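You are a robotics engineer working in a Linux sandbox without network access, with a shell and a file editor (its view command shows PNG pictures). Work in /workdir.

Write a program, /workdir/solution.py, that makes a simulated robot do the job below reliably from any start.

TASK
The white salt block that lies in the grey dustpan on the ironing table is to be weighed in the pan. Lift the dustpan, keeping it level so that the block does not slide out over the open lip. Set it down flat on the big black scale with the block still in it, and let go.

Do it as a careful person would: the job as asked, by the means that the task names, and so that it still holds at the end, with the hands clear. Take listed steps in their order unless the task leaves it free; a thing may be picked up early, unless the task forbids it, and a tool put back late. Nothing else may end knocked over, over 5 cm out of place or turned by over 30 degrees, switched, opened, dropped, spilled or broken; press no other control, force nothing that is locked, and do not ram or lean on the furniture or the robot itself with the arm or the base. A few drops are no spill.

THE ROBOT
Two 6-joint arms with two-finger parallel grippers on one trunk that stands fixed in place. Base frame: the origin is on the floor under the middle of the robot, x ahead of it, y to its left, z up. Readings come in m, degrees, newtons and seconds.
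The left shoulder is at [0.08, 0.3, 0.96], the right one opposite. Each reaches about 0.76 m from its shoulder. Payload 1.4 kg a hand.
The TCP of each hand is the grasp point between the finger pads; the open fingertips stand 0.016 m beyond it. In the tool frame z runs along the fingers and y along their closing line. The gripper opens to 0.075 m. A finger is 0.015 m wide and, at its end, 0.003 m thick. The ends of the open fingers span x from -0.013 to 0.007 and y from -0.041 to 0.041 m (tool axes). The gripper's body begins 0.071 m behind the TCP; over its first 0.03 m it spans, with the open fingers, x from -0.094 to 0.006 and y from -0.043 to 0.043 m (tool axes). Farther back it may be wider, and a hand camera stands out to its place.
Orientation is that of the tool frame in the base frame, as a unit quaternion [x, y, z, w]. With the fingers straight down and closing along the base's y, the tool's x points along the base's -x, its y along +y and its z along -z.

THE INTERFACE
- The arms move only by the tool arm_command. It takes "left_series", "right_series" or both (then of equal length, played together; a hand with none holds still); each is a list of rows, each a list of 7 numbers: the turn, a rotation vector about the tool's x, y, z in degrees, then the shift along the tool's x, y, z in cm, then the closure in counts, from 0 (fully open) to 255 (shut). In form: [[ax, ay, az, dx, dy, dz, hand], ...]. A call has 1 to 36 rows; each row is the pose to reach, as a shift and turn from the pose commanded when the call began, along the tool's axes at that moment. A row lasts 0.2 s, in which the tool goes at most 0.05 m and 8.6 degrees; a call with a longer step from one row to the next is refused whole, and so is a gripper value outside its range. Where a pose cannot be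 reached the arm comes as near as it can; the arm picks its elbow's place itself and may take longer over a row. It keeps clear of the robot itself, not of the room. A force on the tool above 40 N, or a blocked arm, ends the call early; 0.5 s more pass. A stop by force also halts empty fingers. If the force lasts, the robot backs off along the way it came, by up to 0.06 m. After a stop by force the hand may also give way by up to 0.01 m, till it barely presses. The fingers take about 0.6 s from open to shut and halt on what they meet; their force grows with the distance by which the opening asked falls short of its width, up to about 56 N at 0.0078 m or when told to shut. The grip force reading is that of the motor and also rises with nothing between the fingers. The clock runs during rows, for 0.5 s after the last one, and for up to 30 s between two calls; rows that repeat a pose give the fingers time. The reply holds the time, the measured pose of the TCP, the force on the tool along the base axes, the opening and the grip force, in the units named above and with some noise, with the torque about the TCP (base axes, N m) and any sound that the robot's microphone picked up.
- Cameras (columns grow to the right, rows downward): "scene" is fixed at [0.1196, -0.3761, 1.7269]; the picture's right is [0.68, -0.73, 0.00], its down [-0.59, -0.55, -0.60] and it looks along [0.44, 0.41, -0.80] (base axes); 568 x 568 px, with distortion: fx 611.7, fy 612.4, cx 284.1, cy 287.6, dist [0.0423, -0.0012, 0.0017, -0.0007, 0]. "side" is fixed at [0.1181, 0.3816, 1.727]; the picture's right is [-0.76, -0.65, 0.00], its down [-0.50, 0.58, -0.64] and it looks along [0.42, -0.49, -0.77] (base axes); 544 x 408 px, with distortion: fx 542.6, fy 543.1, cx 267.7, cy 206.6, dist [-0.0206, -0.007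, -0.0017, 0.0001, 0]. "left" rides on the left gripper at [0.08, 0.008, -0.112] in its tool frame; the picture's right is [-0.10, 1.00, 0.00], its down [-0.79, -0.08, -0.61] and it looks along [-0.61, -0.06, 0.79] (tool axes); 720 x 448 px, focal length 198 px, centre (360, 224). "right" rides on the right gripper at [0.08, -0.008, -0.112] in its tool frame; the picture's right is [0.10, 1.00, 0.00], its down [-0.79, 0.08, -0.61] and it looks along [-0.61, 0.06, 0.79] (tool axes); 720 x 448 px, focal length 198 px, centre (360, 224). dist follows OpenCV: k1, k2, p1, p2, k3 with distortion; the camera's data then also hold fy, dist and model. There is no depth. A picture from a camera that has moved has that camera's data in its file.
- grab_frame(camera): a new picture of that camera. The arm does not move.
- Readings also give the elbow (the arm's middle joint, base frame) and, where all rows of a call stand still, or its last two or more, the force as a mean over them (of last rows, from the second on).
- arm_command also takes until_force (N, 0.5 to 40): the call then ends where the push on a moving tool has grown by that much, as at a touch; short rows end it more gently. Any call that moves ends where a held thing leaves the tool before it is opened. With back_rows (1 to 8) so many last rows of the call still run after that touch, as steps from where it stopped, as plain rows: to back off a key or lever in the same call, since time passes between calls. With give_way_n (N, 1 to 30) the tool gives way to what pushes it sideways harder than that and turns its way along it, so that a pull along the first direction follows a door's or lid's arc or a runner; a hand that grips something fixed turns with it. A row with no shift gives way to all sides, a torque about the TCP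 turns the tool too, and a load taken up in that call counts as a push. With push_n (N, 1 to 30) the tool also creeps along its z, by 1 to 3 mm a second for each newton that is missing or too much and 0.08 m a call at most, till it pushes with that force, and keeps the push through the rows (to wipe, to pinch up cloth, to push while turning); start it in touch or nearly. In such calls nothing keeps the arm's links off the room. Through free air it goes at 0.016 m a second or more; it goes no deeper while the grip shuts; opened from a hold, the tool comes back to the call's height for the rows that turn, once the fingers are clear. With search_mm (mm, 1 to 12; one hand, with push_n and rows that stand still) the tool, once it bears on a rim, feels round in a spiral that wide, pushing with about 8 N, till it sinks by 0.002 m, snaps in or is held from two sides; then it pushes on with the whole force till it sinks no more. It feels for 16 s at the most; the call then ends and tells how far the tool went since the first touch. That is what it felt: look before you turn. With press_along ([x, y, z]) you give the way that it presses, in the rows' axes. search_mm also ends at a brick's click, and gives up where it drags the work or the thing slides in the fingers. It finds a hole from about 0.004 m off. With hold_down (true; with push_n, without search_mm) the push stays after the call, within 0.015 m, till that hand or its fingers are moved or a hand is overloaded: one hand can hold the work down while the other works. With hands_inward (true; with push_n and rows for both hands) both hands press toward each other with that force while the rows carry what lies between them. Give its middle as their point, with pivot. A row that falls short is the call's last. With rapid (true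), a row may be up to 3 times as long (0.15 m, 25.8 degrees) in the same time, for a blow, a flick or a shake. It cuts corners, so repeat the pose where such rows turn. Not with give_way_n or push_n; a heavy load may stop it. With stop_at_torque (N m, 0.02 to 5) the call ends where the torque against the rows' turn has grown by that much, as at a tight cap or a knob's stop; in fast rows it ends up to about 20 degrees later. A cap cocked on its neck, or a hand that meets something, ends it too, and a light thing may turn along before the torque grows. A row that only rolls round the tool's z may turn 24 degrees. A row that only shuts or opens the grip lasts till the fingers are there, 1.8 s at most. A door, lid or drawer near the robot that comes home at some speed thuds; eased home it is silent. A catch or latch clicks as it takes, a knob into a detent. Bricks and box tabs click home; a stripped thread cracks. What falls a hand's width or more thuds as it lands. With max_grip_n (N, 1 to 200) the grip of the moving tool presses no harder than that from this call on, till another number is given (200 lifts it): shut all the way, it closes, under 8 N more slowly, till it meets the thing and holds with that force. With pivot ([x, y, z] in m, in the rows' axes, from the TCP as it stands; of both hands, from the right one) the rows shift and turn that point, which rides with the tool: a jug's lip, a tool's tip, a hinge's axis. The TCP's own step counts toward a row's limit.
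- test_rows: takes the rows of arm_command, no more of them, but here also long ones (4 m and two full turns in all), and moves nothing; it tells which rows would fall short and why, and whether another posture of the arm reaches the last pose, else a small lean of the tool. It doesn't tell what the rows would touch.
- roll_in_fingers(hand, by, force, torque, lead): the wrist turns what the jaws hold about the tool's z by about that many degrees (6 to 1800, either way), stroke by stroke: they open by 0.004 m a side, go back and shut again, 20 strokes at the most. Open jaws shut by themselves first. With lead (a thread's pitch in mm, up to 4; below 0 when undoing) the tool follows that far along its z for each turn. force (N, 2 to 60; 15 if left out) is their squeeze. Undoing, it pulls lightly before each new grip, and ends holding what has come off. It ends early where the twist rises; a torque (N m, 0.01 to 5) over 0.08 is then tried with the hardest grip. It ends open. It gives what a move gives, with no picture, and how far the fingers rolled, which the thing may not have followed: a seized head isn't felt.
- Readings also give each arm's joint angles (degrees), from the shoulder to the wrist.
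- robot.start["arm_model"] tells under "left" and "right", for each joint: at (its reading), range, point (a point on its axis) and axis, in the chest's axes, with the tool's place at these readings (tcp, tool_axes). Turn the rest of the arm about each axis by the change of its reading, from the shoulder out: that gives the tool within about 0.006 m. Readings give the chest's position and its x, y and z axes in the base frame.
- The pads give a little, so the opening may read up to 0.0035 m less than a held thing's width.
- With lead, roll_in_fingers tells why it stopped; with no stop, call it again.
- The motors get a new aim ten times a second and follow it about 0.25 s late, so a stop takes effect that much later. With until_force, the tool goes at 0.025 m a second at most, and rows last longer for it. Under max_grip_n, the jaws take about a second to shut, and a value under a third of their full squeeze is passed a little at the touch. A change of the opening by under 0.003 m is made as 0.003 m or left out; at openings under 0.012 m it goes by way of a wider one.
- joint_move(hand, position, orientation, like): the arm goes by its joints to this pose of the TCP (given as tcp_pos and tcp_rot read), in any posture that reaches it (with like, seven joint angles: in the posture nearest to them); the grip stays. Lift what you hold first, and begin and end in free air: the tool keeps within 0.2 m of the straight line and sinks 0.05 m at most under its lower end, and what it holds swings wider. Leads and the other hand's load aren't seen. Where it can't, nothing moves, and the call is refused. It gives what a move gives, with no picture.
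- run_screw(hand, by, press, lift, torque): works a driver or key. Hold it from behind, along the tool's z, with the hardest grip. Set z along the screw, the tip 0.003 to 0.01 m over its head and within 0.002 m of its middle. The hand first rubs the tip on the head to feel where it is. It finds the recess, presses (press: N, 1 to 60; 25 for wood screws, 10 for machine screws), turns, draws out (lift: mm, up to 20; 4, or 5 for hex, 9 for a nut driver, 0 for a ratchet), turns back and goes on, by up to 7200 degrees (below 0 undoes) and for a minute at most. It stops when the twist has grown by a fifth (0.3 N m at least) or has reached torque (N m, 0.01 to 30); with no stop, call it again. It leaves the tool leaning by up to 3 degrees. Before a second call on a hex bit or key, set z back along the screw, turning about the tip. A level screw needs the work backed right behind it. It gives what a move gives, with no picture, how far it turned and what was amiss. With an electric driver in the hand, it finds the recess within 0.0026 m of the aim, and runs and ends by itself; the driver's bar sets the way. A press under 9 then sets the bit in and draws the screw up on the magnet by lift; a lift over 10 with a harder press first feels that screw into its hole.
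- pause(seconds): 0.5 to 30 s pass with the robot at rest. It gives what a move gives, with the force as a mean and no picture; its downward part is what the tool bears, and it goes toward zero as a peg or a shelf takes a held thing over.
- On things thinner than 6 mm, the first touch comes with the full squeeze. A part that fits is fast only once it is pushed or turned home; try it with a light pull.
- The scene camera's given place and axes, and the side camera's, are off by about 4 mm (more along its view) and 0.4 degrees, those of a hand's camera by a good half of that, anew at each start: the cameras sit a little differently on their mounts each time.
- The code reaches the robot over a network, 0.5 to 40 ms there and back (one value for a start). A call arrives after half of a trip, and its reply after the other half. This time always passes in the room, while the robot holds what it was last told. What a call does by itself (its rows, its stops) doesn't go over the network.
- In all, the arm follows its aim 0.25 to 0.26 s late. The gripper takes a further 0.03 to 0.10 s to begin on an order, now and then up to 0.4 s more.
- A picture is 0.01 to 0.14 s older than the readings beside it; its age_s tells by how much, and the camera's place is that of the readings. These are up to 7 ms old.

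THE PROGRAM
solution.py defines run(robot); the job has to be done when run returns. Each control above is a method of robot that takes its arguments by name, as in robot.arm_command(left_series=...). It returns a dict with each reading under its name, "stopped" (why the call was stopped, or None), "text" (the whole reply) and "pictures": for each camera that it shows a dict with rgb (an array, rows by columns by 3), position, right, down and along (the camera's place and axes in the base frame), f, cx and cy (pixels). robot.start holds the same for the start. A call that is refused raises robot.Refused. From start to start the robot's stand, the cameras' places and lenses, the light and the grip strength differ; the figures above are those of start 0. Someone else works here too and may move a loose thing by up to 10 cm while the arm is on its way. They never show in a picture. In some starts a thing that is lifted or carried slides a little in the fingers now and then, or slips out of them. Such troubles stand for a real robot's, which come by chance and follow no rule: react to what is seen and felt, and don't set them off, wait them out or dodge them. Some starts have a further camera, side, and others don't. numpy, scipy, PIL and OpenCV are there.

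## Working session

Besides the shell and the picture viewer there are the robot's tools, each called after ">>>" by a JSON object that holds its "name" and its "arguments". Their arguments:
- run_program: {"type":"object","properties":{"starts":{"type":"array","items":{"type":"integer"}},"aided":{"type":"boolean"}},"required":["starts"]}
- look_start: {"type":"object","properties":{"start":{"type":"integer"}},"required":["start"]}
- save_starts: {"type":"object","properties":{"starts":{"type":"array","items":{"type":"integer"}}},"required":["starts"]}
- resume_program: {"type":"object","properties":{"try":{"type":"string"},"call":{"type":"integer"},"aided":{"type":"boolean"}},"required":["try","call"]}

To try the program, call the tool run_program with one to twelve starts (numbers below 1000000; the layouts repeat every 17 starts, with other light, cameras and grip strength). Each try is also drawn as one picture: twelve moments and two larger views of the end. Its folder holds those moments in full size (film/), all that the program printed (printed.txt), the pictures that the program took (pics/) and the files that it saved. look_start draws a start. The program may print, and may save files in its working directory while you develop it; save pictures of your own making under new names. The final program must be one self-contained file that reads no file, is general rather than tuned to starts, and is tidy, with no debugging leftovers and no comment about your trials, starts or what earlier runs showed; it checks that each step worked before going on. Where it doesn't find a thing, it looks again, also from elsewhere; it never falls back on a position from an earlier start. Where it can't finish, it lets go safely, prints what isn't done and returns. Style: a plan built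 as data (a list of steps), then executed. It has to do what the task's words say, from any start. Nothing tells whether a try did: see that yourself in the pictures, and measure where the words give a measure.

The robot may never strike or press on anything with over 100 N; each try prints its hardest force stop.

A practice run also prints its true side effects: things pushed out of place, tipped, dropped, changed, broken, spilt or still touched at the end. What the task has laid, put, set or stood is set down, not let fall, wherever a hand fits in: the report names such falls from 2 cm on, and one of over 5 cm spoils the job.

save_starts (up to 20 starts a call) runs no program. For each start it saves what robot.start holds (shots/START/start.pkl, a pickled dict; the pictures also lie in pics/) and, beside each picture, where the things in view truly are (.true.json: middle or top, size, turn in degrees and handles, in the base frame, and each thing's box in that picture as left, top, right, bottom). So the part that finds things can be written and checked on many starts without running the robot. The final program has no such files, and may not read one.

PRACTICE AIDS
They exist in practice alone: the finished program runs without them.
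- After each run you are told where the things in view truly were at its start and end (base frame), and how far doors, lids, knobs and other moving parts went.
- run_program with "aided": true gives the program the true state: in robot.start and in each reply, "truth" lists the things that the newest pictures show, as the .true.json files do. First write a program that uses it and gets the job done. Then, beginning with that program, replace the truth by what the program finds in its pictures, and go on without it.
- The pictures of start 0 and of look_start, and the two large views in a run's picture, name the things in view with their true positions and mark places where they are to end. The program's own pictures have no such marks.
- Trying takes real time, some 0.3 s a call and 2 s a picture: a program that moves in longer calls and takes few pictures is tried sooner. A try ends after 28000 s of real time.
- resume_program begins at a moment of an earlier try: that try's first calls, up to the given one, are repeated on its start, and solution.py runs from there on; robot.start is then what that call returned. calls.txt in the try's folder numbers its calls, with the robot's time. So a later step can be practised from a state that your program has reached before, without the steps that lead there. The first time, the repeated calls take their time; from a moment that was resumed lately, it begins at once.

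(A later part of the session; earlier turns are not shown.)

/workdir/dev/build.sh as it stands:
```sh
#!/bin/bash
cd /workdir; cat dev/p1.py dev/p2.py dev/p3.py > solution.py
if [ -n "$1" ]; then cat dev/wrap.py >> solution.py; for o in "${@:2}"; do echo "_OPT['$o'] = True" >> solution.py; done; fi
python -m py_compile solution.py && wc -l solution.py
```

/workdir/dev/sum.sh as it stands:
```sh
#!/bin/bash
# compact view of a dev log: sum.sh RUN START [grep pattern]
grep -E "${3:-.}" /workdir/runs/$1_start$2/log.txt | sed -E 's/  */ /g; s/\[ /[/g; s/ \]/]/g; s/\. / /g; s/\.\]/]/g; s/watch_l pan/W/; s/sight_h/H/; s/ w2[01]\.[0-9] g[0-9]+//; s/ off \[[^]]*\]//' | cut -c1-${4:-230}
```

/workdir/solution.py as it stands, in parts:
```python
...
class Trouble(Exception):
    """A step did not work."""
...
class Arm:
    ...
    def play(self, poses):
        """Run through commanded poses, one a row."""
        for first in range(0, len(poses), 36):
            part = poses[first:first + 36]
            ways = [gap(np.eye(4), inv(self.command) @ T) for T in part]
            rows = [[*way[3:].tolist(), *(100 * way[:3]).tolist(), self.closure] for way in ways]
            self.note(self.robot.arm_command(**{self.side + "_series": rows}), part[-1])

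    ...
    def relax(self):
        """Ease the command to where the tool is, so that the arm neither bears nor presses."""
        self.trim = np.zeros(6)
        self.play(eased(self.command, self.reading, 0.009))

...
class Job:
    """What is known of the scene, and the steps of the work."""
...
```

```bash
cd /workdir; cat dev/p2.py; cat dev/wrap.py
```

```text
# ---------------------------------------------------------------- the arms

def extent(way):
    """The length of a gap in m, where a degree counts as 5 mm."""
    return max(norm(way[:3]), norm(way[3:]) / 200)


def eased(start, end, step):
    """Poses along the straight way, at most a step (m) apart, easing in and out."""
    way = gap(start, end)
    count = int(1 + 1.6 * extent(way) / step)
    return [shifted(start, way * (1 - np.cos(np.pi * k / count)) / 2) for k in range(1, count + 1)]


class Arm:
    """One arm, moved by true tool poses.

    The joints stand some degrees off their readings (offsets, learnt from the cameras), sag under a
    load (allowed for in advance) and stop short through friction (trim, learnt from the readings).
    """

    JOINTS = [0, 1, 3, 4, 5, 6]
    STIFFNESS = np.radians([80.0, 80.0, 80.0, 10.0, 10.0, 10.0])   # N m per degree
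    LEAST_BEND = 22.0

    def __init__(self, robot, side):
        self.robot, self.side, self.reply = robot, side, robot.start
        self.outward = 1 if side == "left" else -1
        model = robot.start["arm_model"][side]
        self.zero, limits, pivots, axes = (np.array(model[key])[self.JOINTS] for key in ("at", "range", "point", "axis"))
        self.pivots = pivots + robot.start["chest position"]
        self.axes = axes / norm(axes, axis=1, keepdims=True)
        self.low, self.high = limits[:, 0] + 3, limits[:, 1] - 3
        self.low[2] = self.LEAST_BEND
        self.home = self.command = self.reading
        self.joints = self.aim = self.zero
        self.offsets, self.rest, self.trim = np.zeros(6), np.zeros(6), np.zeros(6)
        self.closure = 0

    @property
    def reading(self):
        T = pose(self.reply[self.side + "_tcp_pos"])
        T[:3, :3] = Rotation.from_quat(self.reply[self.side + "_tcp_rot"]).as_matrix()
        return T

    @property
    def tool(self):
        return shifted(self.chain(self.joints + self.offsets)[0], self.rest)

    @property
    def width(self):
        return self.reply[self.side + "_width"]

    def chain(self, joints):
        """Tool pose, joint pivots and joint axes at these angles."""
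        T, pivots, axes = np.eye(4), [], []
        turns = Rotation.from_rotvec(self.axes * (joints - self.zero)[:, None], degrees=True).as_matrix()
        for pivot, axis, turn in zip(self.pivots, self.axes, turns):
            pivots.append(apply(T, pivot))
            axes.append(T[:3, :3] @ axis)
            link = np.eye(4)
            link[:3, :3], link[:3, 3] = turn, pivot - turn @ pivot
            T = T @ link
        return T @ self.home, np.array(pivots), np.array(axes)

    def solve(self, target, joints, offsets=0.0, rounds=30, damping=1e-4):
        """Joint angles for a tool pose, and by how much (m) they miss it."""
        lever, low, high = 0.2, self.low + offsets, self.high + offsets
        for _ in range(rounds):
            T, pivots, axes = self.chain(joints)
            way = gap(T, target)
            error = np.r_[way[:3], lever * np.radians(way[3:])]
            if norm(error) < 1e-4:
                break
            J = np.hstack([np.cross(axes, T[:3, 3] - pivots), lever * axes])
            for _ in range(2):      # the second time without the joints that are at their stops
                step = np.degrees(np.linalg.solve(J @ J.T + damping * np.eye(6), J @ error))
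                J[((joints <= low) & (step < 0)) | ((joints >= high) & (step > 0))] = 0
            joints = np.clip(joints + step / max(1, np.abs(step).max() / 20), low, high)
        return joints, norm(error)

    def calibrate(self, tool):
        """Learn from a sighting of the tool's true pose."""
        joints, _ = self.solve(tool, self.joints + self.offsets, self.offsets, rounds=2, damping=0.005)
        self.offsets = np.clip(joints - self.joints, -12, 12)
        self.rest = gap(self.chain(self.joints + self.offsets)[0], tool)

    def posture(self, target, load):
        """Joint readings for a tool pose, their sag under a load (newtons, place) there, and the miss."""
        joints, miss = self.solve(shifted(target, -self.rest), self.joints + self.offsets, self.offsets)
        sag = np.zeros(6)
        if load:
            _, pivots, axes = self.chain(joints)
            weight, place = load
            sag = np.sum(axes * np.cross(apply(target, place) - pivots, [0, 0, weight]), 1) / self.STIFFNESS
        return joints - self.offsets, sag, miss

    def reaches(self, target, load=None):
        joints, sag, miss = self.posture(target, load)
        spare = np.minimum(joints + np.minimum(sag, 0) - self.low, self.high - joints - np.maximum(sag, 0))
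        return miss < 0.001 and spare.min() > 2

    def links(self):
        """Point sets that span the upper arm, the forearm and the hand."""
        _, pivots, axes = self.chain(self.joints + self.offsets)
        forearm = [*pivots[2:4], pivots[2] + (0, 0, 0.05), pivots[3] + (0, 0, 0.02)]
        hand = [*pivots[3:], pivots[4] - 0.03 * axes[4], *apply(self.tool, [(0, 0, -0.035), (-0.06, 0, -0.1)])]
        return pivots[1:3], forearm, hand

    def command_for(self, target, load=None):
        """The pose to command so that the tool truly comes to the target."""
        self.aim, sag, _ = self.posture(target, load)
        return self.chain(np.clip(self.aim + sag + self.trim, self.low, self.high))[0]

    def note(self, reply, command):
        """Take in the reply to a command."""
        self.reply, self.command = reply, command
        self.joints = np.array(reply[self.side + "_joint angles"])[self.JOINTS]
        if reply["stopped"] or "out of reach" in reply["text"]:
            self.command, self.trim = self.reading, np.zeros(6)
            raise Trouble(reply["stopped"] or "a pose was out of reach")

    def play(self, poses):
        """Run through commanded poses, one a row."""
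        for first in range(0, len(poses), 36):
            part = poses[first:first + 36]
            ways = [gap(np.eye(4), inv(self.command) @ T) for T in part]
            rows = [[*way[3:].tolist(), *(100 * way[:3]).tolist(), self.closure] for way in ways]
            self.note(self.robot.arm_command(**{self.side + "_series": rows}), part[-1])

    def move(self, target, step=0.03):
        """Bring the empty hand straight to a tool pose."""
        self.play(eased(self.command, self.command_for(target), step))

    def bear(self, target, load):
        """Bring a load to a tool pose in free air.

        It goes by short joint moves: at the end of rows, the sag under the load can pass for a blocked arm.
        """
        start = self.command
        way = gap(start, self.command_for(target, load))
        count = int(1 + extent(way) / 0.02)
        for k in range(1, count + 1):
            T = shifted(start, way * k / count)
            self.note(self.robot.joint_move(hand=self.side, position=T[:3, 3].tolist(),
                                            orientation=Rotation.from_matrix(T[:3, :3]).as_quat().tolist(),
                                            like=list(self.reply[self.side + "_joint angles"])), T)

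    def land(self, target, load):
        """Ease a load down to a tool pose where something bears it, and hand its weight over."""
        touching = self.command_for(target, load)
        self.trim = np.zeros(6)
        self.play(eased(self.command, touching, 0.007) + eased(touching, self.command_for(target), 0.009))
        self.relax()

    def relax(self):
        """Ease the command to where the tool is, so that the arm neither bears nor presses."""
        self.trim = np.zeros(6)
        self.play(eased(self.command, self.reading, 0.009))

    def learn_lag(self, gain):
        """Add what the last move fell short by to the moves that follow."""
        self.trim = np.clip(self.trim + gain * (self.aim - self.joints), -6, 6)

    def grip(self, closure):
        self.closure = closure
        self.play([self.command] * 4)


# ================= development logging (not part of the final program)
import time as _time
np.set_printoptions(precision=1, suppress=True, linewidth=200)
_MM = np.array([1e3, 1e3, 1e3, 1, 1, 1]); _S = dict(truth={}, t=0, scores=[], n=0)
_OPT = dict(noside=False, blind=False)
_print = print
def _log(*a):
    with open('log.txt', 'a') as f: _print(*a, file=f)
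def print(*a): _print(*[str(x)[:110] for x in a]); _log(*a)
def _ang(T): return Rotation.from_matrix(T[:3, :3]).as_euler("ZYX", degrees=True)
def _p(T): return "None" if T is None else "%s%s" % (np.round(T[:3, 3] * 1000).astype(int), _ang(T))
def _tr(name):
    t = _S['truth'].get(name)
    return t and "%s y%s t%s z%s" % (np.round(np.array(t['centre']) * 1000).astype(int), t['yaw'], t['tilt'], t['foot_top_z'])
class _Robot:
    def __init__(s, r):
        s.r, s.start, s.Refused = r, dict(r.start), r.Refused
        if _OPT['noside']: s.start['pictures'] = {k: v for k, v in r.start['pictures'].items() if k != 'side'}
    def __getattr__(s, name):
        def call(**k):
            r = getattr(s.r, name)(**k); _S['n'] += 1
            _S['truth'].update({t['name']: t for t in r.get('truth') or []}); _S['t'] = r.get('time_s', _S['t'])
            if name == 'grab_frame' and _OPT['blind'] and k['camera'] in ('scene', 'side'):
                p = r['pictures'][k['camera']]; p['rgb'] = np.full_like(p['rgb'], 90)
            if r.get('stopped') or 'out of reach' in r.get('text', ''):
                _log('   !! call', _S['n'], r.get('stopped') or r['text'][-300:])
            return r
        return call
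_best = Match.best
def _b(s):
    r = _best(s); _S['scores'].append('%s%d' % ('P' if s.shape is PAN else 'S', 100 * r[0])); return r
Match.best = _b
def _wrap(name, extra):
    f = getattr(Job, name)
    def g(j, *a, **k):
        try: return f(j, *a, **k)
        finally:
            _log('%5.1f #%d %s' % (_S['t'], _S['n'], name[:7]), extra(j), ' '.join(_S['scores'])); _S['scores'].clear()
    setattr(Job, name, g)
    for i, (n, s) in enumerate(PLAN):
        if s is f: PLAN[i] = (n, g)
def _E(j): return np.round(gap(j.arm.reading, j.arm.tool) * _MM).astype(int)
def _L(j): return '%.0f/%.0f' % tuple(1000 * norm(gap(T, j.arm.command)[:3]) for T in (j.arm.reading, j.arm.tool))
def _F(j): return np.round(j.arm.reply[j.arm.side + '_wrist_force']).astype(int)
_wrap('survey', lambda j: 'pan %s scale %s | %s | %s | blk %s' % (_p(j.pan), _p(j.scale), _tr('dustpan'), _tr('bathroom scale'), _tr('salt block')))
_wrap('sight_handle', lambda j: 'toG %s err %s off %s F%s' % (gap(GRASP, inv(j.pan) @ j.arm.tool) * _MM, _E(j), j.arm.offsets, _F(j)))
_wrap('watch_load', lambda j: 'pan %s hold %s err %s lead %s w%.1f g%d F%s | %s' % (_p(j.pan), gap(GRASP, inv(j.held)) * _MM, _E(j), _L(j), j.arm.width * 1000, j.arm.reply[j.arm.side + '_grip_force'], _F(j), _tr('dustpan')))
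_run = run
def run(robot):
    t = _time.process_time(); _run(_Robot(robot)); print('cpu %.0f time %.0f calls %d' % (_time.process_time() - t, _S['t'], _S['n']))

ATTEMPTS = 3
```

```bash
cd /workdir; cat dev/p3.py
```

```text
# ---------------------------------------------------------------- the job

def hand_pose(position, lean, yaw=0.0):
    """Tool pose with the fingers closing sideways, leaning ahead from straight down."""
    return pose(position, yaw, -lean) @ np.diag([-1.0, 1, -1, 1])


# Tool poses in the pan's frame. The grip is deep and close to the pan, so that the handle's tail lies
# under the palm and the load cannot turn the pan in the fingers.
GRASP = hand_pose((-0.025, 0, 0.029), 52)
ABOVE = hand_pose((-0.045, 0, 0.095), 52)
CLEAR = hand_pose((-0.06, 0, 0.085), 52), hand_pose((-0.095, 0, 0.14), 52)
HOVERS = [hand_pose((-0.07, 0, z), lean) for z, lean in ((0.18, 35), (0.16, 45), (0.14, 55), (0.12, 62))]

WEIGHT, CENTRE_OF_MASS = 6.6, (0.075, 0, 0.025)     # N, and its place in the pan
HANDLE_WIDTH = (0.016, 0.029)
BLOCK_CONTRAST = 0.14
CLEARANCE, NOSE_UP = 0.018, 1.5                     # of the carried pan over the scale's top
LEG = 0.05                                          # carried between two looks
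SPOT = pose((-0.014, 0, 0))                         # for the pan's middle on the scale, short of the display
FLAT = 3.0                                          # a pan that rests with less tilt (degrees) lies flat

# Doubts: how far a thing may be from where it is expected (x, y, z in m; roll, pitch, yaw in degrees).
TABLE_AREA = pose((0.5, 0, 0.89))
PAN_ANYWHERE = (0.2, 0.4, 0.03, 2, 2, 30)
PAN_STILL, PAN_MOVED = (0.012, 0.012, 0.004, 1, 1, 2), (0.11, 0.11, 0.005, 1, 1, 25)
PAN_LET_GO = (0.07, 0.07, 0.016, 12, 8, 20)
PAN_CARRIED = (0.015, 0.015, 0.012, 3, 3, 3), (0.04, 0.04, 0.02, 8, 10, 10)
SCALE_ANYWHERE = (0.2, 0.4, 0.002, 0.7, 0.7, 35)
SCALE_STILL, SCALE_MOVED = (0.012, 0.012, 0.002, 0.7, 0.7, 2), (0.11, 0.11, 0.002, 0.7, 0.7, 25)
FROM_LOOKOUT = (0.13, 0.17, 0.04, 6, 12, 20)
HAND_UNKNOWN = (0.035, 0.03, 0.03, 9, 15, 9), (0.06, 0.06, 0.06, 12, 20, 12)
HAND_KNOWN = (0.008, 0.008, 0.008, 3, 3, 3), (0.02, 0.02, 0.02, 6, 10, 6)


def middle(pan):
    return pan @ pose(PAN_MIDDLE)


def flat_at(T, height):
    return pose((*T[:2, 3], height), heading(T))


class Job:
    """What is known of the scene, and the steps of the work."""

    def __init__(self, robot):
        self.robot = robot
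        self.arms = [Arm(robot, side) for side in ("left", "right")]
        self.arm = self.arms[0]         # the one at work
        self.cameras = {name: np.eye(4) for name in ("scene", "side") if name in robot.start["pictures"]}
        self.pan = self.scale = self.taken_from = None
        self.table = None               # its height
        self.held = None                # the pan in the tool's frame, while it is gripped

    # -------- looking

    def picture(self, camera):
        return self.robot.grab_frame(camera=camera)["pictures"][camera]

    def room_views(self):
        views = [View(self.picture(name), correction) for name, correction in self.cameras.items()]
        for link in (link for arm in self.arms for link in arm.links()):
            for view in views:
                view.hide(link, 0.05)
        return views

    def hand_view(self, arm):
        return View(self.picture(arm.side), arm.tool @ inv(arm.reading))

    def vantages(self):
        """Room views, and for as long as more are asked for, views from the hands held over the table."""
        yield self.room_views(), None
        for arm in self.arms:
            arm.move(hand_pose((0.3, 0.3 * arm.outward, 1.02), 10))
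            for y, yaw in ((0.22, 0), (0.0, -20)):
                arm.move(hand_pose((0.37, y * arm.outward, 1.1), 35, yaw * arm.outward))
                yield [self.hand_view(arm)], arm
            self.park(arm)
            yield self.room_views(), None

    @staticmethod
    def spot_from_hand(views, arm, shape, centre):
        """Seek a thing that lies flat ahead of a hand; its seeming tilt is the hand's own error."""
        tcp = arm.tool[:3, 3]
        seen = locate(views, shape, within(pose((0.55, tcp[1], 0.9) - centre), FROM_LOOKOUT), centre, CERTAIN)
        if seen is None:
            return None
        correction = shifted(pose(tcp), gap(seen, levelled(seen))) @ pose(-tcp)
        views[0].correct(correction)
        return correction @ seen

    def find_pan(self, views):
        """The pan at rest: on the table, on the scale or leaning on its edge."""
        searches = within(TABLE_AREA @ pose(-PAN_MIDDLE), PAN_ANYWHERE)
        if self.pan is not None:
            searches = within(flat_at(self.pan, self.table + SCALE_HEIGHT / 2), PAN_LET_GO) + searches
        pan = locate(views, PAN, searches, PAN_MIDDLE)
        if pan is None or tilt(pan) > FLAT:
            return pan
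        pan = levelled(middle(pan)) @ pose(-PAN_MIDDLE)
        if self.pan is None:
            self.align_cameras(views, pan)
        return pan

    def align_cameras(self, views, pan):
        """Shift the room cameras so that they agree on where the pan is."""
        for name, view in zip(self.cameras, views):
            own = locate([view], PAN, within(pan, (0.02, 0.02, 0.02, 1, 1, 2)), PAN_MIDDLE)
            if own is not None:
                self.cameras[name] = pose(gap(middle(own), middle(pan))[:3])
                view.correct(self.cameras[name])

    def find_scale(self, views):
        """The scale, of which the pan may cover much."""
        for view in views:
            view.hide(apply(self.pan, PAN.points), 0.004)
        if self.scale is not None:
            scale = locate(views, SCALE, within(self.scale, SCALE_STILL, SCALE_MOVED), least=LIKELY)
            if scale is not None or self.held is not None:
                return scale
        return locate(views, SCALE, within(flat_at(TABLE_AREA, self.table + SCALE_HEIGHT), SCALE_ANYWHERE))

    def pan_in_hand(self, doubts):
        """The pan's pose in the tool's frame, by the hand camera."""
        tool = self.arm.tool
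        seen = locate([self.hand_view(self.arm)], PAN, within(self.pan, *doubts), apply(inv(self.pan), tool[:3, 3]))
        return None if seen is None else inv(tool) @ seen

    def sight_handle(self, doubts):
        """Learn where the empty hand truly stands to the pan."""
        seen = self.pan_in_hand(doubts)
        if seen is None:
            raise Trouble("the hand camera does not show the pan where it was")
        self.arm.calibrate(self.pan @ inv(seen))

    def confirm_pan(self):
        pan = locate(self.room_views(), PAN, within(self.pan, PAN_STILL, PAN_MOVED), PAN_MIDDLE)
        if pan is not None and not near(pan, self.pan, 0.015, 4):
            self.pan = pan
            raise Trouble("the pan has been moved")

    def watch_load(self):
        """Learn how the gripped pan sits in the fingers and in the room, and where the scale is now."""
        self.pan = self.arm.tool @ self.held
        if not self.gripping():
            raise Trouble("the handle is not between the fingers")
        held = self.pan_in_hand(HAND_KNOWN)
        if held is not None:
            self.held, self.pan = held, self.arm.tool @ held
        views = self.room_views()
        pan = locate(views, PAN, within(self.pan, *PAN_CARRIED), PAN_MIDDLE)
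        if pan is not None:
            self.pan = pan
            self.arm.calibrate(pan @ inv(self.held))
        scale = self.find_scale(views)
        if scale is not None:
            self.scale = flat_at(scale, self.table + SCALE_HEIGHT)

    # -------- judging

    def gripping(self):
        return self.held is not None and HANDLE_WIDTH[0] < self.arm.width < HANDLE_WIDTH[1]

    def check_hold(self):
        if not near(inv(self.held), GRASP, 0.016, 14):
            raise Trouble("the handle has slid too far in the fingers")

    def is_afloat(self):
        lowest = apply(self.pan, PAN_CORNERS)[:, 2].min() - self.scale[2, 3]
        return lowest > CLEARANCE / 2 and tilt(self.pan) < 6

    def is_over_scale(self):
        return np.all(np.abs(apply(inv(self.scale) @ self.pan, CENTRE_OF_MASS)[:2]) < SCALE_HALF_WIDTH - 0.04)

    def rests_on_scale(self):
        return self.is_over_scale() and tilt(self.pan) < FLAT and abs(gap(self.scale, middle(self.pan))[2]) < 0.016

    # -------- moving

    def park(self, arm):
        """Draw a hand back beside the trunk, out of the cameras' way."""
        parked = hand_pose((0.17, 0.45 * arm.outward, 0.98), 0, 50 * arm.outward)
        if not near(arm.tool, parked, 0.05, 15):
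            arm.trim = np.zeros(6)
            arm.move(hand_pose((0.29, 0.31 * arm.outward, 1.0), 0), 0.04)
            arm.move(parked, 0.04)

    def hover(self, arm):
        return next((self.pan @ hover for hover in HOVERS if arm.reaches(self.pan @ hover)), None)

    def load(self):
        return WEIGHT, apply(self.held, CENTRE_OF_MASS)

    def afloat(self, pan):
        """The pose in which the pan is carried over this place."""
        return flat_at(pan, self.scale[2, 3] + CLEARANCE) @ pose(pitch=-NOSE_UP)

    def steer(self, pan):
        """Move the gripped pan toward a pose and see where it has got to."""
        self.arm.bear(pan @ inv(self.held), self.load())
        self.arm.learn_lag(0.7)
        self.watch_load()
        self.check_hold()

    def landing(self):
        """The place on the scale, as central and square as may be, where the arm can set the pan and leave it."""
        outward = self.arm.outward
        choices = sorted(product((0, 0.015, 0.03, 0.05), (0, 0.015, 0.03, 0.05, 0.08), range(0, 30, 5)),
                         key=lambda choice: np.dot(choice, (1.5, 1, 0.0015)))
        for back, aside, yaw in choices:
            pan = self.scale @ SPOT @ pose((-back, outward * aside, 0), -outward * yaw) @ pose(-PAN_MIDDLE)
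            if self.arm.reaches(self.afloat(pan) @ inv(self.held), self.load()) and self.arm.reaches(pan @ CLEAR[0]):
                return pan
        raise Trouble("the scale is out of reach")

    # -------- the steps

    def clear_view(self):
        for arm in self.arms:
            self.park(arm)

    def survey(self):
        pan = scale = None
        block = False
        for views, arm in self.vantages():
            seen = self.find_pan(views) if arm is None else self.spot_from_hand(views, arm, PAN, PAN_MIDDLE)
            if seen is not None:
                block = block or any(block_contrast(view, seen) > BLOCK_CONTRAST for view in views)
            if pan is None and seen is not None:
                pan = self.pan = seen
                self.table = self.table or middle(pan)[2, 3]
            if scale is None and pan is not None:
                scale = self.find_scale(views) if arm is None else self.spot_from_hand(views, arm, SCALE, np.zeros(3))
            if block and scale is not None:
                break
        self.clear_view()
        if pan is None or scale is None:
            raise Trouble("the %s is not to be seen" % ("pan" if pan is None else "scale"))
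        if not block:
            raise Trouble("the block is not to be seen in the pan")
        self.scale = flat_at(scale, self.table + SCALE_HEIGHT)

    def approach(self):
        arms = sorted(self.arms, key=lambda arm: -arm.outward * self.pan[1, 3])
        arms = [arm for arm in arms if arm.reaches(self.pan @ GRASP) and self.hover(arm) is not None]
        if not arms:
            raise Trouble("the handle is out of reach")
        arm = self.arm = arms[0]
        arm.move(hand_pose((0.29, 0.31 * arm.outward, 1.02), 10), 0.04)
        for target, doubts in ((self.hover(arm), HAND_UNKNOWN), (self.pan @ ABOVE, HAND_KNOWN)):
            arm.move(target)
            self.confirm_pan()
            self.sight_handle(doubts)
        if not near(arm.tool, self.pan @ ABOVE, 0.025, 8):
            raise Trouble("the hand is not over the handle")

    def straddle(self):
        for _ in range(5):
            self.arm.move(self.pan @ GRASP, 0.015)
            self.arm.learn_lag(0.8)
            self.sight_handle(HAND_KNOWN)
            way = gap(GRASP, inv(self.pan) @ self.arm.tool)
            if np.all(np.abs(way) < (0.003, 0.005, 0.003, 3, 3, 3)):
                return
        if not near(self.arm.tool, self.pan @ GRASP, 0.008, 5):
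            raise Trouble("the fingers do not come to their place on the handle")

    def grip(self):
        self.arm.grip(255)
        self.held, self.taken_from = inv(self.arm.tool) @ self.pan, self.pan
        self.watch_load()
        self.check_hold()

    def lift(self):
        self.arm.trim = np.zeros(6)
        self.steer(self.pan @ pose((0, 0, 0.012), pitch=-NOSE_UP))
        for _ in range(6):
            self.steer(self.afloat(self.taken_from))
            if self.is_afloat():
                return
        raise Trouble("the pan does not come up level")

    def carry(self):
        for _ in range(25):
            way = gap(levelled(self.pan), self.landing()) * [1, 1, 0, 0, 0, 1]
            if norm(way[:2]) < 0.012 and abs(way[5]) < 4:
                return
            share = LEG / max(LEG, extent(way)) if self.is_afloat() else 0
            self.steer(self.afloat(shifted(levelled(self.pan), share * way)))
        raise Trouble("the pan does not get to the scale")

    def set_down(self):
        for _ in range(2):
            self.arm.land(flat_at(self.pan, self.scale[2, 3]) @ inv(self.held), self.load())
            self.watch_load()
            if self.rests_on_scale():
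                return
        raise Trouble("the pan does not come to lie flat")

    def put_back(self):
        """Put down a pan that is still held: on the scale if it is over it, else where it came from."""
        if not self.gripping():
            return
        self.pan = self.arm.tool @ self.held
        place = flat_at(self.pan, self.scale[2, 3]) if self.is_over_scale() else self.taken_from
        if norm(gap(self.pan, place)[:2]) > 0.02:
            for over in (self.pan, place):
                self.arm.bear(self.afloat(over) @ inv(self.held), self.load())
        self.pan = place
        self.arm.land(place @ inv(self.held), self.load())

    def unload(self):
        if self.arm.closure:
            self.arm.relax()

    def let_go(self):
        self.held = None
        self.arm.grip(0)
        if self.arm.width < 0.06:
            raise Trouble("the hand has not opened")

    def withdraw(self):
        """Take the open hand back and up, off the handle."""
        tool = self.arm.tool
        if self.pan is not None and near(tool, self.pan @ GRASP, 0.15, 40):
            for clear, step in zip(CLEAR, (0.015, 0.03)):
                self.arm.move(tool @ inv(GRASP) @ clear, step)

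    def check_result(self):
        self.survey()
        if not self.rests_on_scale():
            raise Trouble("the pan does not lie flat on the scale")
        if not near(middle(self.pan), self.scale @ SPOT, 0.035, 18):
            raise Trouble("the pan does not lie in the middle of the scale")


PLAN = [
    ("take the arms out of the view", Job.clear_view),
    ("find the pan, the block and the scale", Job.survey),
    ("bring a hand over the handle", Job.approach),
    ("put the fingers round the handle", Job.straddle),
    ("grip the handle", Job.grip),
    ("lift the pan", Job.lift),
    ("carry the pan over the scale", Job.carry),
    ("set the pan down", Job.set_down),
    ("let go", Job.let_go),
    ("draw the hand back", Job.withdraw),
    ("take the hands clear", Job.clear_view),
    ("confirm the result", Job.check_result),
]
RECOVERY = [
    ("put the pan down", Job.put_back),
    ("take the load off the arm", Job.unload),
    ("let go", Job.let_go),
    ("draw the hand back", Job.withdraw),
    ("take the hands clear", Job.clear_view),
]
ATTEMPTS = 6


def perform(job, name, step):
    """Carry out a step and tell whether it worked."""
    try:
        step(job)
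    except (Trouble, job.robot.Refused) as trouble:
        print(f"Could not {name}: {trouble}.")
        return False
    return True


def run(robot):
    job = Job(robot)
    for _ in range(ATTEMPTS):
        if all(perform(job, name, step) for name, step in PLAN):
            print("Done: the pan lies flat on the scale with the block in it, and the hands are clear.")
            return
        for name, step in RECOVERY:
            perform(job, name, step)
    print("Not done: the pan with the block in it has not been seen lying flat in the middle of the scale.")
```

```bash
cd /workdir; ls runs | tail -12; for s in 13 15; do dev/sum.sh 017 $s . 200 | head -30; done
```

```text
013_start7
014_start7
015_start10
016_start10
016_start11
016_start4
017_start12
017_start13
017_start14
017_start15
017_start16
017_start17
 8.1 #5 survey pan [429 -161 889][-0 0 0] scale [523 177 913][-0.1 0 0] | [472 -170 918] y0.0 t0 z[0.886, 0.95] | [520 170 898] y90.0 t0 z[0.886, 0.91] | blk [510 -170 912] y90.0 t0 z[0.889, 0.935] P7
 18.1 #9 H toG [-44.4 4.5 152.9 0.4 17.7 -2.4] err [3 6 4 0 0 -3] F[-3 -3 -3] P76 P70
 21.9 #12 H toG [-19.7 2.2 62.1 0.2 0.6 0.1] err [4 7 3 1 0 -2] F[4 1 2] P77 P65
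 24.1 #14 H toG [-0.9 3 6.9 0 0.3 0.5] err [4 9 4 1 1 -2] F[-1 1 3] P65
 25.0 #16 H toG [-0.6 1.1 0.1 0.1 -0.4 0.1] err [4 10 4 1 1 -2] F[-2 0 2] P63
 27.0 #19 W [429 -161 889][0 -0.2 0.3] hold [0.4 1.1 -0 -0.1 0.4 -0] err [5 9 4 1 1 -2] lead 3/14 F[-2 -1 0] | [472 -170 918] y0.0 t0 z[0.886, 0.95] P70 P77 S84
 30.2 #25 W [427 -161 894][0 -0.2 0.3] hold [0.9 0.9 0 0.1 0.6 -0] err [4 10 3 1 2 -2] lead 70/64 F[3 3 -7] | [470 -172 922] y0.0 t0 z[0.889, 0.954] P70 P70 S84
 32.1 #29 W [428 -164 922][-0.1 -0.5 -0.2] hold [0.6 1.5 0.1 -0.1 0.2 0.2] err [4 7 0 1 2 -2] lead 73/70 F[1 -1 -9] | [470 -172 953] y0.0 t1 z[0.918, 0.987] P67 P73 S84
 34.8 #34 W [423 -122 928][1.3 -1.1 -0.6] hold [0.7 1.8 0.3 -0 -0.3 0.3] err [5 2 -6 0 2 -2] lead 66/69 F[-3 -5 -8] | [464 -123 966] y1.0 t1 z[0.929, 1.002] P71 P78 S84
 37.4 #39 W [419 -72 934][2.4 -2 0.4] hold [0.5 1.6 0.5 -0.1 -0.4 0.1] err [5 1 -6 0 2 -2] lead 62/66 F[-2 -6 -9] | [460 -73 973] y2.0 t2 z[0.933, 1.013] P74 P79 S76
 40.1 #44 W [416 -23 933][2.8 -1.4 0.1] hold [0.1 1.6 0.4 0.1 -0.3 0.2] err [5 1 -6 0 2 -2] lead 60/63 F[-2 -3 -6] | [457 -23 972] y3.0 t2 z[0.934, 1.01] P74 P76 S76
 42.8 #49 W [413 29 933][3.4 -1.6 0.3] hold [0.2 1.5 0.6 0.1 -0.4 0] err [5 1 -6 0 2 -2] lead 58/61 F[-4 -9 -9] | [453 29 973] y4.0 t2 z[0.933, 1.013] P74 P77 S75
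 45.5 #54 W [410 79 934][3.9 -1.4 0.1] hold [-0.1 1.1 0.7 -0 -0.2 0.1] err [5 1 -6 0 2 -2] lead 56/60 F[-3 -8 -8] | [451 79 974] y4.0 t2 z[0.934, 1.013] P76 P76 S72
 48.2 #59 W [405 135 937][4.7 -1.8 1] hold [-0.1 1.4 0.7 -0.1 -0.3 0.1] err [5 4 -2 0 1 -2] lead 57/57 F[-3 -10 -9] | [446 133 972] y5.0 t2 z[0.933, 1.012] P76 P73 S69
 50.2 #63 W [402 173 940][5.1 -2 0.2] hold [-0.1 1.2 0.5 -0 -0.3 0.2] err [5 6 5 0 1 -2] lead 57/50 F[-3 -14 -10] | [443 170 968] y5.0 t1 z[0.932, 1.005] P77 P74 S72
 55.3 #67 W [400 173 918][5 -0.3 -0.7] hold [-0.4 1.4 0.8 -0 -0.1 0.1] err [6 7 10 0 1 -2] lead 1/13 F[2 8 1] | [442 170 942] y5.0 t0 z[0.91, 0.974] P71 P73 S76
 68.1 #73 survey pan [400 171 918][5.7 0 0] scale [523 176 913][-0.2 0 0] | [442 169 942] y6.0 t0 z[0.91, 0.974] | [520 170 898] y90.0 t0 z[0.886, 0.91] | blk [479 173 936] y96.0 t0 z[0.913, 0.959] P6
Done: the pan lies flat on the scale with the block in it, and the hands are clear.
cpu 14 time 68 calls 73
 8.2 #5 survey pan [430 -166 889][-0 0 0] scale [524 172 913][-0.1 0 0] | [472 -170 918] y0.0 t0 z[0.886, 0.95] | [520 170 898] y90.0 t0 z[0.886, 0.91] | blk [510 -170 912] y90.0 t0 z[0.889, 0.935] P7
 18.5 #9 H toG [-46.2 3.2 153.6 -1.1 17.3 2.2] err [1 5 4 0 0 2] F[0 0 -1] P76 P72
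 22.2 #12 H toG [-19.3 -1.4 62.8 -0.4 0.4 -0.2] err [3 4 3 -1 0 2] F[3 2 2] P79 P65
 24.7 #14 H toG [0.7 1.2 6 0 0.6 -0.1] err [3 4 4 -1 0 2] F[0 0 1] P69
 25.6 #16 H toG [-1.2 -0 -0.6 0.1 -0.5 0.2] err [3 4 4 -1 0 2] F[-1 0 1] P68
 27.6 #19 W [430 -166 888][0.1 -0.3 0.1] hold [-1.2 0.3 -0.6 0.1 0.2 0.1] err [3 5 4 -1 0 2] lead 2/9 F[0 0 2] | [472 -170 918] y0.0 t0 z[0.886, 0.95] P72 P77 S83
 30.9 #25 W [428 -167 894][0.2 -0 -0.2] hold [-1 0.3 -1.6 -0 0 0.2] err [2 5 3 -2 1 2] lead 71/67 F[2 0 -11] | [470 -172 922] y0.0 t0 z[0.889, 0.955] P72 P69 S83
 32.8 #29 W [429 -174 920][-0.1 -1 -0.6] hold [-1 0.7 -1.3 0.1 -0.1 0.1] err [3 -1 -3 -2 1 2] lead 73/75 F[0 -1 -10] | [470 -172 955] y0.0 t1 z[0.919, 0.99] P70 P78 S83
 34.0 #32 W [430 -171 926][0.4 -1.3 -0.4] hold [-1.3 0.5 -1.3 0 0 0.2] err [2 -6 -7 -2 1 2] lead 74/80 F[5 0 -9] | [471 -166 964] y0.0 t1 z[0.929, 1.0] P72 P79 S83
 36.7 #37 W [424 -120 937][1.5 -2.2 0.7] hold [-1.6 0.5 -0.9 0.1 -0.1 0.2] err [2 -5 -6 -2 1 2] lead 65/71 F[-4 -5 -9] | [465 -114 976] y1.0 t2 z[0.935, 1.016] P69 P82 S83
 39.4 #42 W [421 -69 934][2.1 -1.8 0.1] hold [-1.2 0.4 -1.1 0.1 -0.2 0.2] err [3 -5 -7 -2 1 2] lead 61/68 F[-4 -6 -10] | [462 -64 972] y2.0 t2 z[0.934, 1.01] P75 P82 S75
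 42.1 #47 W [415 -18 931][2.9 -1.5 0.4] hold [-1 0.6 -1.3 0 -0.2 0.1] err [3 -4 -9 -2 1 2] lead 59/67 F[-3 -5 -9] | [456 -12 970] y3.0 t2 z[0.932, 1.008] P76 P81 S75
 44.8 #52 W [412 35 935][3.4 -1.7 0.6] hold [-1.6 0.5 -1.2 0.1 -0.1 0.2] err [3 -1 -6 -2 1 2] lead 58/62 F[-3 -6 -8] | [453 38 970] y3.0 t2 z[0.933, 1.008] P77 P80 S74
 47.5 #57 W [408 87 932][4 -1.6 0.6] hold [-1.5 0.4 -1.2 0 -0.3 0.2] err [3 0 -6 -2 1 2] lead 57/62 F[-2 -9 -8] | [449 90 966] y4.0 t1 z[0.93, 1.003] P78 P79 S68
 50.4 #62 W [406 141 936][4.2 -1.7 0.7] hold [-1.9 0.4 -1.3 -0 -0.1 0.2] err [4 2 -4 -2 1 2] lead 56/58 F[-3 -11 -9] | [446 141 967] y4.0 t1 z[0.93, 1.003] P76 P78 S65
 52.4 #66 W [402 165 932][4.6 -1.2 0.3] hold [-1.5 1.3 -0.8 -0 1 -0.3] err [4 4 -3 -2 3 1] lead 56/57 F[-3 -15 -10] | [443 166 962] y5.0 t1 z[0.926, 0.997] P74 P79 S67
 54.4 #70 W [403 175 931][0.3 -1.2 -0.1] hold [-1.6 1.2 -0.8 -0.1 1 -0.4] err [4 3 -4 -2 3 1] lead 53/56 F[-4 -16 -10] | [443 173 962] y0.0 t1 z[0.926, 0.998] P75 P80 S65
 59.3 #74 W [401 175 913][0.2 -0.3 -0.6] hold [-2 1.5 -0.3 -0.1 0.9 -0.4] err [3 3 -1 -2 3 1] lead 1/4 F[-1 -2 -1] | [442 174 942] y0.0 t0 z[0.91, 0.974] P70 P69 S75
 72.2 #80 survey pan [401 175 914][0.2 0 0] scale [523 173 913][-0.2 0 0] | [442 174 942] y0.0 t0 z[0.91, 0.974] | [520 170 898] y90.0 t0 z[0.886, 0.91] | blk [480 174 936] y90.0 t0 z[0.913, 0.959] P7
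Done: the pan lies flat on the scale with the block in it, and the hands are clear.
cpu 16 time 72 calls 80
```

```bash
cd /workdir; cat > dev/exp_rec.py <<'EOF'

# experiment: first round gives up mid-carry (put_back), second opens the hand over the scale's edge, third must finish
_round = [0]
_steer = Job.steer
def _steer2(j, pan):
    _steer(j, pan)
    if _round[0] == 0 and j.pan[1, 3] > -0.09:
        _round[0] = 1; raise Trouble("EXPERIMENT give up")
    if _round[0] == 1 and j.pan[1, 3] > 0.04:
        _round[0] = 2; j.arm.relax() if False else None
        j.arm.closure = 0; j.arm.play([j.arm.command] * 4); raise Trouble("EXPERIMENT drop")
Job.steer = _steer2
ATTEMPTS = 5
EOF
dev/build.sh dev; cat dev/exp_rec.py >> solution.py
```

```text
948 solution.py
```

>>> {"name": "run_program", "arguments": {"starts": [3,5,7], "aided": true}}

```text
start 3: the program ran to its end; ended at 197 s after 192 calls; force stops 0; side effects: none; picture: runs/018_start3/film.png
truly, at the start (base frame, m): dustpan middle [0.522, -0.17, 0.918], turned 0.0 degrees; bathroom scale pan top [0.552, 0.17, 0.91], turned 90.0 degrees; clothes peg jaw middle [0.545, 0.455, 0.889], turned to -0.0 degrees (shut 0.0, open 17.0); salt block middle [0.56, -0.17, 0.912], turned 90.0 degrees; bathroom scale middle [0.57, 0.17, 0.898], turned 90.0 degrees; clothes peg middle [0.564, 0.449, 0.889], turned -92.0 degrees; clothes peg jaw middle [0.572, 0.452, 0.889], turned to -0.0 degrees (shut 0.0, open 17.0); clothes peg middle [0.593, 0.442, 0.889], turned -91.0 degrees; clothes peg jaw middle [0.601, 0.445, 0.889], turned to -0.0 degrees (shut 0.0, open 17.0); clothes peg jaw middle [0.545, 0.539, 0.889], turned to -0.0 degrees (shut 0.0, open 17.0); clothes peg middle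 [0.62, 0.439, 0.889], turned -87.0 degrees; clothes peg middle [0.564, 0.533, 0.889], turned -93.0 degrees; peg box middle [0.608, 0.48, 0.9], turned -90.0 degrees; clothes peg jaw middle [0.628, 0.443, 0.889], turned to -0.0 degrees (shut 0.0, open 17.0); clothes peg jaw middle [0.573, 0.536, 0.889], turned to -0.0 degrees (shut 0.0, open 17.0); clothes peg middle [0.592, 0.53, 0.889], turned -92.0 degrees
truly, at the end (base frame, m): dustpan middle [0.492, 0.174, 0.942], turned -1.0 degrees; clothes peg jaw middle [0.545, 0.455, 0.889], turned to -0.0 degrees (shut 0.0, open 17.0); clothes peg jaw middle [0.545, 0.539, 0.889], turned to -0.0 degrees (shut 0.0, open 17.0); clothes peg middle [0.564, 0.449, 0.889], turned -92.0 degrees; powder scale tare button middle [0.502, 0.675, 0.899], slid to -0.0 (shut 0.0, open 0.002); clothes peg jaw middle [0.572, 0.452, 0.889], turned to -0.0 degrees (shut 0.0, open 17.0); clothes peg middle [0.564, 0.533, 0.889], turned -93.0 degrees; clothes peg jaw middle [0.573, 0.536, 0.889], turned to -0.0 degrees (shut 0.0, open 17.0); clothes peg middle [0.593, 0.442, 0.889], turned -91.0 degrees; clothes peg middle [0.592, 0.53, 0.889], turned -92.0 degrees; clothes peg jaw middle [0.601, 0.445, 0.889], turned to -0.0 degrees (shut 0.0, open 17.0); clothes peg jaw middle [0.601, 0.533, 0.889], turned to -0.0 degrees (shut 0.0, open 17.0); peg box middle [0.608, 0.48, 0.9], turned -90.0 degrees
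truly, parts that move: clothes peg jaw turns from 0 (shut) to 17 (open) degrees: -0 at the start, -0 to -0 on the way, -0 at the end; clothes peg jaw turns from 0 (shut) to 17 (open) degrees: -0 at the start, -0 to -0 on the way, -0 at the end; clothes peg jaw turns from 0 (shut) to 17 (open) degrees: -0 at the start, -0 to -0 on the way, -0 at the end; clothes peg jaw turns from 0 (shut) to 17 (open) degrees: -0 at the start, -0 to -0 on the way, -0 at the end; clothes peg jaw turns from 0 (shut) to 17 (open) degrees: -0 at the start, -0 to -0 on the way, -0 at the end; clothes peg jaw turns from 0 (shut) to 17 (open) degrees: -0 at the start, -0 to -0 on the way, -0 at the end; powder scale tare button slides from 0 (shut) to 2 (open) mm: -0 at the start, -0 to -0 on the way, -0 at the end; clothes peg jaw turns from 0 (shut) to 17 (open) degrees: -0 at the start, -0 to -0 on the way, -0 at the end
Could not carry the pan over the scale: EXPERIMENT give up.
Could not carry the pan over the scale: EXPERIMENT drop.
Done: the pan lies flat on the scale with the block in it, and the hands are clear.
cpu 65 time 197 calls 192

start 5: the program ran to its end; ended at 288 s after 279 calls; force stops 0; side effects: none; picture: runs/018_start5/film.png
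truly, at the start (base frame, m): dustpan middle [0.472, -0.17, 0.918], turned 0.0 degrees; bathroom scale pan top [0.502, 0.17, 0.91], turned 90.0 degrees; clothes peg middle [0.486, 0.451, 0.889], turned -89.0 degrees; salt block middle [0.51, -0.17, 0.912], turned 90.0 degrees; clothes peg jaw middle [0.495, 0.455, 0.889], turned to -0.0 degrees (shut 0.0, open 17.0); bathroom scale middle [0.52, 0.17, 0.898], turned 90.0 degrees; clothes peg middle [0.514, 0.449, 0.889], turned -92.0 degrees; clothes peg jaw middle [0.522, 0.452, 0.889], turned to -0.0 degrees (shut 0.0, open 17.0); clothes peg middle [0.543, 0.442, 0.889], turned -91.0 degrees; clothes peg jaw middle [0.551, 0.445, 0.889], turned to -0.0 degrees (shut 0.0, open 17.0); clothes peg middle [0.57, 0.439, 0.889], turned -87.0 degrees; clothes peg jaw middle [0.578, 0.443, 0.889], turned to -0.0 degrees (shut 0.0, open 17.0); peg box middle [0.558, 0.48, 0.9], turned -90.0 degrees; clothes peg middle [0.598, 0.447, 0.889], turned -90.0 degrees; clothes peg jaw middle [0.606, 0.451, 0.889], turned to -0.0 degrees (shut 0.0, open 17.0); clothes peg middle [0.57, 0.529, 0.889], turned -87.0 degrees
truly, at the end (base frame, m): dustpan middle [0.47, 0.17, 0.942], turned -2.0 degrees; clothes peg middle [0.486, 0.451, 0.889], turned -89.0 degrees; clothes peg jaw middle [0.495, 0.455, 0.889], turned to -0.0 degrees (shut 0.0, open 17.0); clothes peg middle [0.514, 0.449, 0.889], turned -92.0 degrees; clothes peg jaw middle [0.522, 0.452, 0.889], turned to -0.0 degrees (shut 0.0, open 17.0); clothes peg middle [0.543, 0.442, 0.889], turned -91.0 degrees; clothes peg jaw middle [0.551, 0.445, 0.889], turned to -0.0 degrees (shut 0.0, open 17.0); peg box middle [0.558, 0.48, 0.9], turned -90.0 degrees; salt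 block middle [0.509, 0.17, 0.936], turned 92.0 degrees; bathroom scale middle [0.52, 0.17, 0.898], turned 90.0 degrees
truly, parts that move: clothes peg jaw turns from 0 (shut) to 17 (open) degrees: -0 at the start, -0 to -0 on the way, -0 at the end; clothes peg jaw turns from 0 (shut) to 17 (open) degrees: -0 at the start, -0 to -0 on the way, -0 at the end; clothes peg jaw turns from 0 (shut) to 17 (open) degrees: -0 at the start, -0 to -0 on the way, -0 at the end; clothes peg jaw turns from 0 (shut) to 17 (open) degrees: -0 at the start, -0 to -0 on the way, -0 at the end; clothes peg jaw turns from 0 (shut) to 17 (open) degrees: -0 at the start, -0 to -0 on the way, -0 at the end; clothes peg jaw turns from 0 (shut) to 17 (open) degrees: -0 at the start, -0 to -0 on the way, -0 at the end; clothes peg jaw turns from 0 (shut) to 17 (open) degrees: -0 at the start, -0 to -0 on the way, -0 at the end; clothes peg jaw turns from 0 (shut) to 17 (open) degrees: -0 at the start, -0 to -0 on the way, -0 at the end
Could not carry the pan over the scale: EXPERIMENT give up.
Could not carry the pan over the scale: stopped (right hand): the held thing left the tool; the commanded pose
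Could not carry the pan over the scale: EXPERIMENT drop.
Could not confirm the result: the pan does not lie in the middle of the scale.
Done: the pan lies flat on the scale with the block in it, and the hands are clear.
cpu 101 time 288 calls 279

start 7: the program ran to its end; ended at 168 s after 189 calls; force stops 0; side effects: none; picture: runs/018_start7/film.png
truly, at the start (base frame, m): dustpan middle [0.472, -0.22, 0.918], turned 0.0 degrees; bathroom scale pan top [0.502, 0.12, 0.91], turned 90.0 degrees; clothes peg middle [0.486, 0.401, 0.889], turned -89.0 degrees; clothes peg jaw middle [0.495, 0.405, 0.889], turned to -0.0 degrees (shut 0.0, open 17.0); salt block middle [0.51, -0.22, 0.912], turned 90.0 degrees; clothes peg middle [0.514, 0.399, 0.889], turned -92.0 degrees; clothes peg jaw middle [0.522, 0.402, 0.889], turned to -0.0 degrees (shut 0.0, open 17.0); clothes peg middle [0.543, 0.392, 0.889], turned -91.0 degrees; clothes peg middle [0.487, 0.485, 0.889], turned -88.0 degrees; clothes peg jaw middle [0.551, 0.395, 0.889], turned to -0.0 degrees (shut 0.0, open 17.0); clothes peg jaw middle [0.495, 0.489, 0.889], turned to -0.0 degrees (shut 0.0, open 17.0); bathroom scale middle [0.52, 0.12, 0.898], turned 90.0 degrees; clothes peg middle [0.57, 0.389, 0.889], turned -87.0 degrees; clothes peg middle [0.514, 0.483, 0.889], turned -93.0 degrees; peg box middle [0.558, 0.43, 0.9], turned -90.0 degrees; clothes peg jaw middle [0.523, 0.486, 0.889], turned to -0.0 degrees (shut 0.0, open 17.0)
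truly, at the end (base frame, m): dustpan middle [0.444, 0.116, 0.942], turned 0.0 degrees; bathroom scale pan top [0.502, 0.12, 0.91], turned 90.0 degrees; clothes peg middle [0.486, 0.401, 0.889], turned -89.0 degrees; clothes peg middle [0.487, 0.485, 0.889], turned -88.0 degrees; clothes peg jaw middle [0.495, 0.405, 0.889], turned to -0.0 degrees (shut 0.0, open 17.0); clothes peg jaw middle [0.495, 0.489, 0.889], turned to -0.0 degrees (shut 0.0, open 17.0); clothes peg middle [0.514, 0.399, 0.889], turned -92.0 degrees; clothes peg middle [0.514, 0.483, 0.889], turned -93.0 degrees; clothes peg jaw middle [0.522, 0.402, 0.889], turned to -0.0 degrees (shut 0.0, open 17.0); clothes peg jaw middle [0.523, 0.486, 0.889], turned to -0.0 degrees (shut 0.0, open 17.0); clothes peg middle [0.542, 0.48, 0.889], turned -92.0 degrees; clothes peg middle [0.543, 0.392, 0.889], turned -91.0 degrees; clothes peg jaw middle [0.551, 0.483, 0.889], turned to -0.0 degrees (shut 0.0, open 17.0); clothes peg jaw middle [0.551, 0.395, 0.889], turned to -0.0 degrees (shut 0.0, open 17.0); peg box middle [0.558, 0.43, 0.9], turned -90.0 degrees; clothes peg middle [0.57, 0.479, 0.889], turned -87.0 degrees
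truly, parts that move: clothes peg jaw turns from 0 (shut) to 17 (open) degrees: -0 at the start, -0 to -0 on the way, -0 at the end; clothes peg jaw turns from 0 (shut) to 17 (open) degrees: -0 at the start, -0 to -0 on the way, -0 at the end; clothes peg jaw turns from 0 (shut) to 17 (open) degrees: -0 at the start, -0 to -0 on the way, -0 at the end; clothes peg jaw turns from 0 (shut) to 17 (open) degrees: -0 at the start, -0 to -0 on the way, -0 at the end; clothes peg jaw turns from 0 (shut) to 17 (open) degrees: -0 at the start, -0 to -0 on the way, -0 at the end; powder scale tare button slides from 0 (shut) to 2 (open) mm: -0 at the start, -0 to -0 on the way, -0 at the end; clothes peg jaw turns from 0 (shut) to 17 (open) degrees: -0 at the start, -0 to -0 on the way, -0 at the end; clothes peg jaw turns from 0 (shut) to 17 (open) degrees: -0 at the start, -0 to -0 on the way, -0 at the end
Could not carry the pan over the scale: EXPERIMENT give up.
Could not carry the pan over the scale: EXPERIMENT drop.
Done: the pan lies flat on the scale with the block in it, and the hands are clear.
cpu 40 time 168 calls 189
```

```bash
cd /workdir; for s in 5; do dev/sum.sh 018 $s 'survey|Could|!!|H toG|Done' 190; done; echo; dev/sum.sh 018 3 'survey|Could|!!|Done' 190;  echo; dev/sum.sh 018 7 'survey|Could|!!|Done' 190
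```

```text
 8.2 #6 survey pan [424 -174 880][-0.1 0 0] scale [518 167 904][0 0 0] | [472 -170 918] y0.0 t0 z[0.886, 0.95] | [520 170 898] y90.0 t0 z[0.886, 0.91] | blk [510 -170 912] y90.0 t0 z[0.889, 
Could not carry the pan over the scale: EXPERIMENT give up.
 69.3 #66 survey pan [430 -172 885][-0.6 0 0] scale [518 167 904][-0 0 0] | [475 -168 918] y0.0 t0 z[0.886, 0.95] | [520 170 898] y90.0 t0 z[0.886, 0.91] | blk [513 -169 912] y90.0 t0 z[0.88
 !! call 97 stopped (right hand): the held thing left the tool; the commanded pose is now the measured one
Could not carry the pan over the scale: stopped (right hand): the held thing left the tool; the commanded pose is now the measured one.
105.0 #105 survey pan [422 -155 884][-0.4 0 0] scale [518 167 904][-0 0 0] | [467 -151 918] y0.0 t0 z[0.886, 0.95] | [520 170 898] y90.0 t0 z[0.886, 0.91] | blk [508 -150 912] y92.0 t0 z[0.8
Could not carry the pan over the scale: EXPERIMENT drop.
154.9 #170 survey pan [405 47 908][0 0 0] scale [518 170 904][0.5 0 0] | [450 49 942] y1.0 t0 z[0.91, 0.974] | [520 170 898] y90.0 t0 z[0.886, 0.91] | blk [489 51 936] y94.0 t0 z[0.913, 0.95
219.4 #227 survey pan [393 169 904][-1.2 0 0] scale [554 167 904][-0.4 0 0] | [440 170 942] y-1.0 t0 z[0.91, 0.974] | [520 170 898] y90.0 t0 z[0.886, 0.91] | blk [479 170 936] y92.0 t0 z[0.9
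Could not confirm the result: the pan does not lie in the middle of the scale.
225.8 #230 survey pan [393 169 904][-1.2 0 0] scale [554 167 904][-0.3 0 0] | [440 170 942] y-1.0 t0 z[0.91, 0.974] | [520 170 898] y90.0 t0 z[0.886, 0.91] | blk [479 170 936] y92.0 t0 z[0.9
287.6 #279 survey pan [423 169 904][-1.8 0 0] scale [554 167 904][-0.3 0 0] | [470 170 942] y-2.0 t0 z[0.91, 0.974] | [520 170 898] y90.0 t0 z[0.886, 0.91] | blk [509 170 936] y92.0 t0 z[0.9
Done: the pan lies flat on the scale with the block in it, and the hands are clear.

 8.2 #6 survey pan [480 -174 889][-0.3 0 0] scale [570 166 913][-0.1 0 0] | [522 -170 918] y0.0 t0 z[0.886, 0.95] | [570 170 898] y90.0 t0 z[0.886, 0.91] | blk [560 -170 912] y90.0 t0 z[0.88
Could not carry the pan over the scale: EXPERIMENT give up.
 79.5 #69 survey pan [483 -175 891][-1.4 0 0] scale [570 166 913][-0.1 0 0] | [526 -173 918] y-1.0 t0 z[0.886, 0.95] | [570 170 898] y90.0 t0 z[0.886, 0.91] | blk [563 -174 912] y89.0 t0 z[0
Could not carry the pan over the scale: EXPERIMENT drop.
141.4 #141 survey pan [459 82 916][4.2 0 0] scale [571 167 913][0 0 0] | [503 89 942] y4.0 t0 z[0.91, 0.974] | [570 170 898] y90.0 t0 z[0.886, 0.91] | blk [540 91 936] y94.0 t0 z[0.913, 0.95
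197.1 #192 survey pan [448 171 916][-1.3 0 0] scale [571 166 913][-0 0 0] | [492 174 942] y-1.0 t0 z[0.91, 0.974] | [570 170 898] y90.0 t0 z[0.886, 0.91] | blk [529 172 936] y89.0 t0 z[0.913
Done: the pan lies flat on the scale with the block in it, and the hands are clear.

 8.1 #6 survey pan [425 -218 881][-0.1 0 0] scale [519 123 905][-0.4 0 0] | [472 -220 918] y0.0 t0 z[0.886, 0.95] | [520 120 898] y90.0 t0 z[0.886, 0.91] | blk [510 -220 912] y90.0 t0 z[0.88
Could not carry the pan over the scale: EXPERIMENT give up.
 70.5 #71 survey pan [422 -220 884][-0.4 0 0] scale [519 123 905][-0.3 0 0] | [470 -225 918] y0.0 t0 z[0.886, 0.95] | [520 120 898] y90.0 t0 z[0.886, 0.91] | blk [508 -225 912] y90.0 t0 z[0.
Could not carry the pan over the scale: EXPERIMENT drop.
124.7 #143 survey pan [401 81 907][0.6 0 0] scale [518 124 905][-0.2 0 0] | [446 79 942] y0.0 t0 z[0.91, 0.974] | [520 120 898] y90.0 t0 z[0.886, 0.91] | blk [483 79 936] y90.0 t0 z[0.913, 0
168.4 #189 survey pan [399 119 909][-0.4 0 0] scale [518 123 905][-0.3 0 0] | [444 116 942] y0.0 t0 z[0.91, 0.974] | [520 120 898] y90.0 t0 z[0.886, 0.91] | blk [481 115 936] y90.0 t0 z[0.91
Done: the pan lies flat on the scale with the block in it, and the hands are clear.
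```

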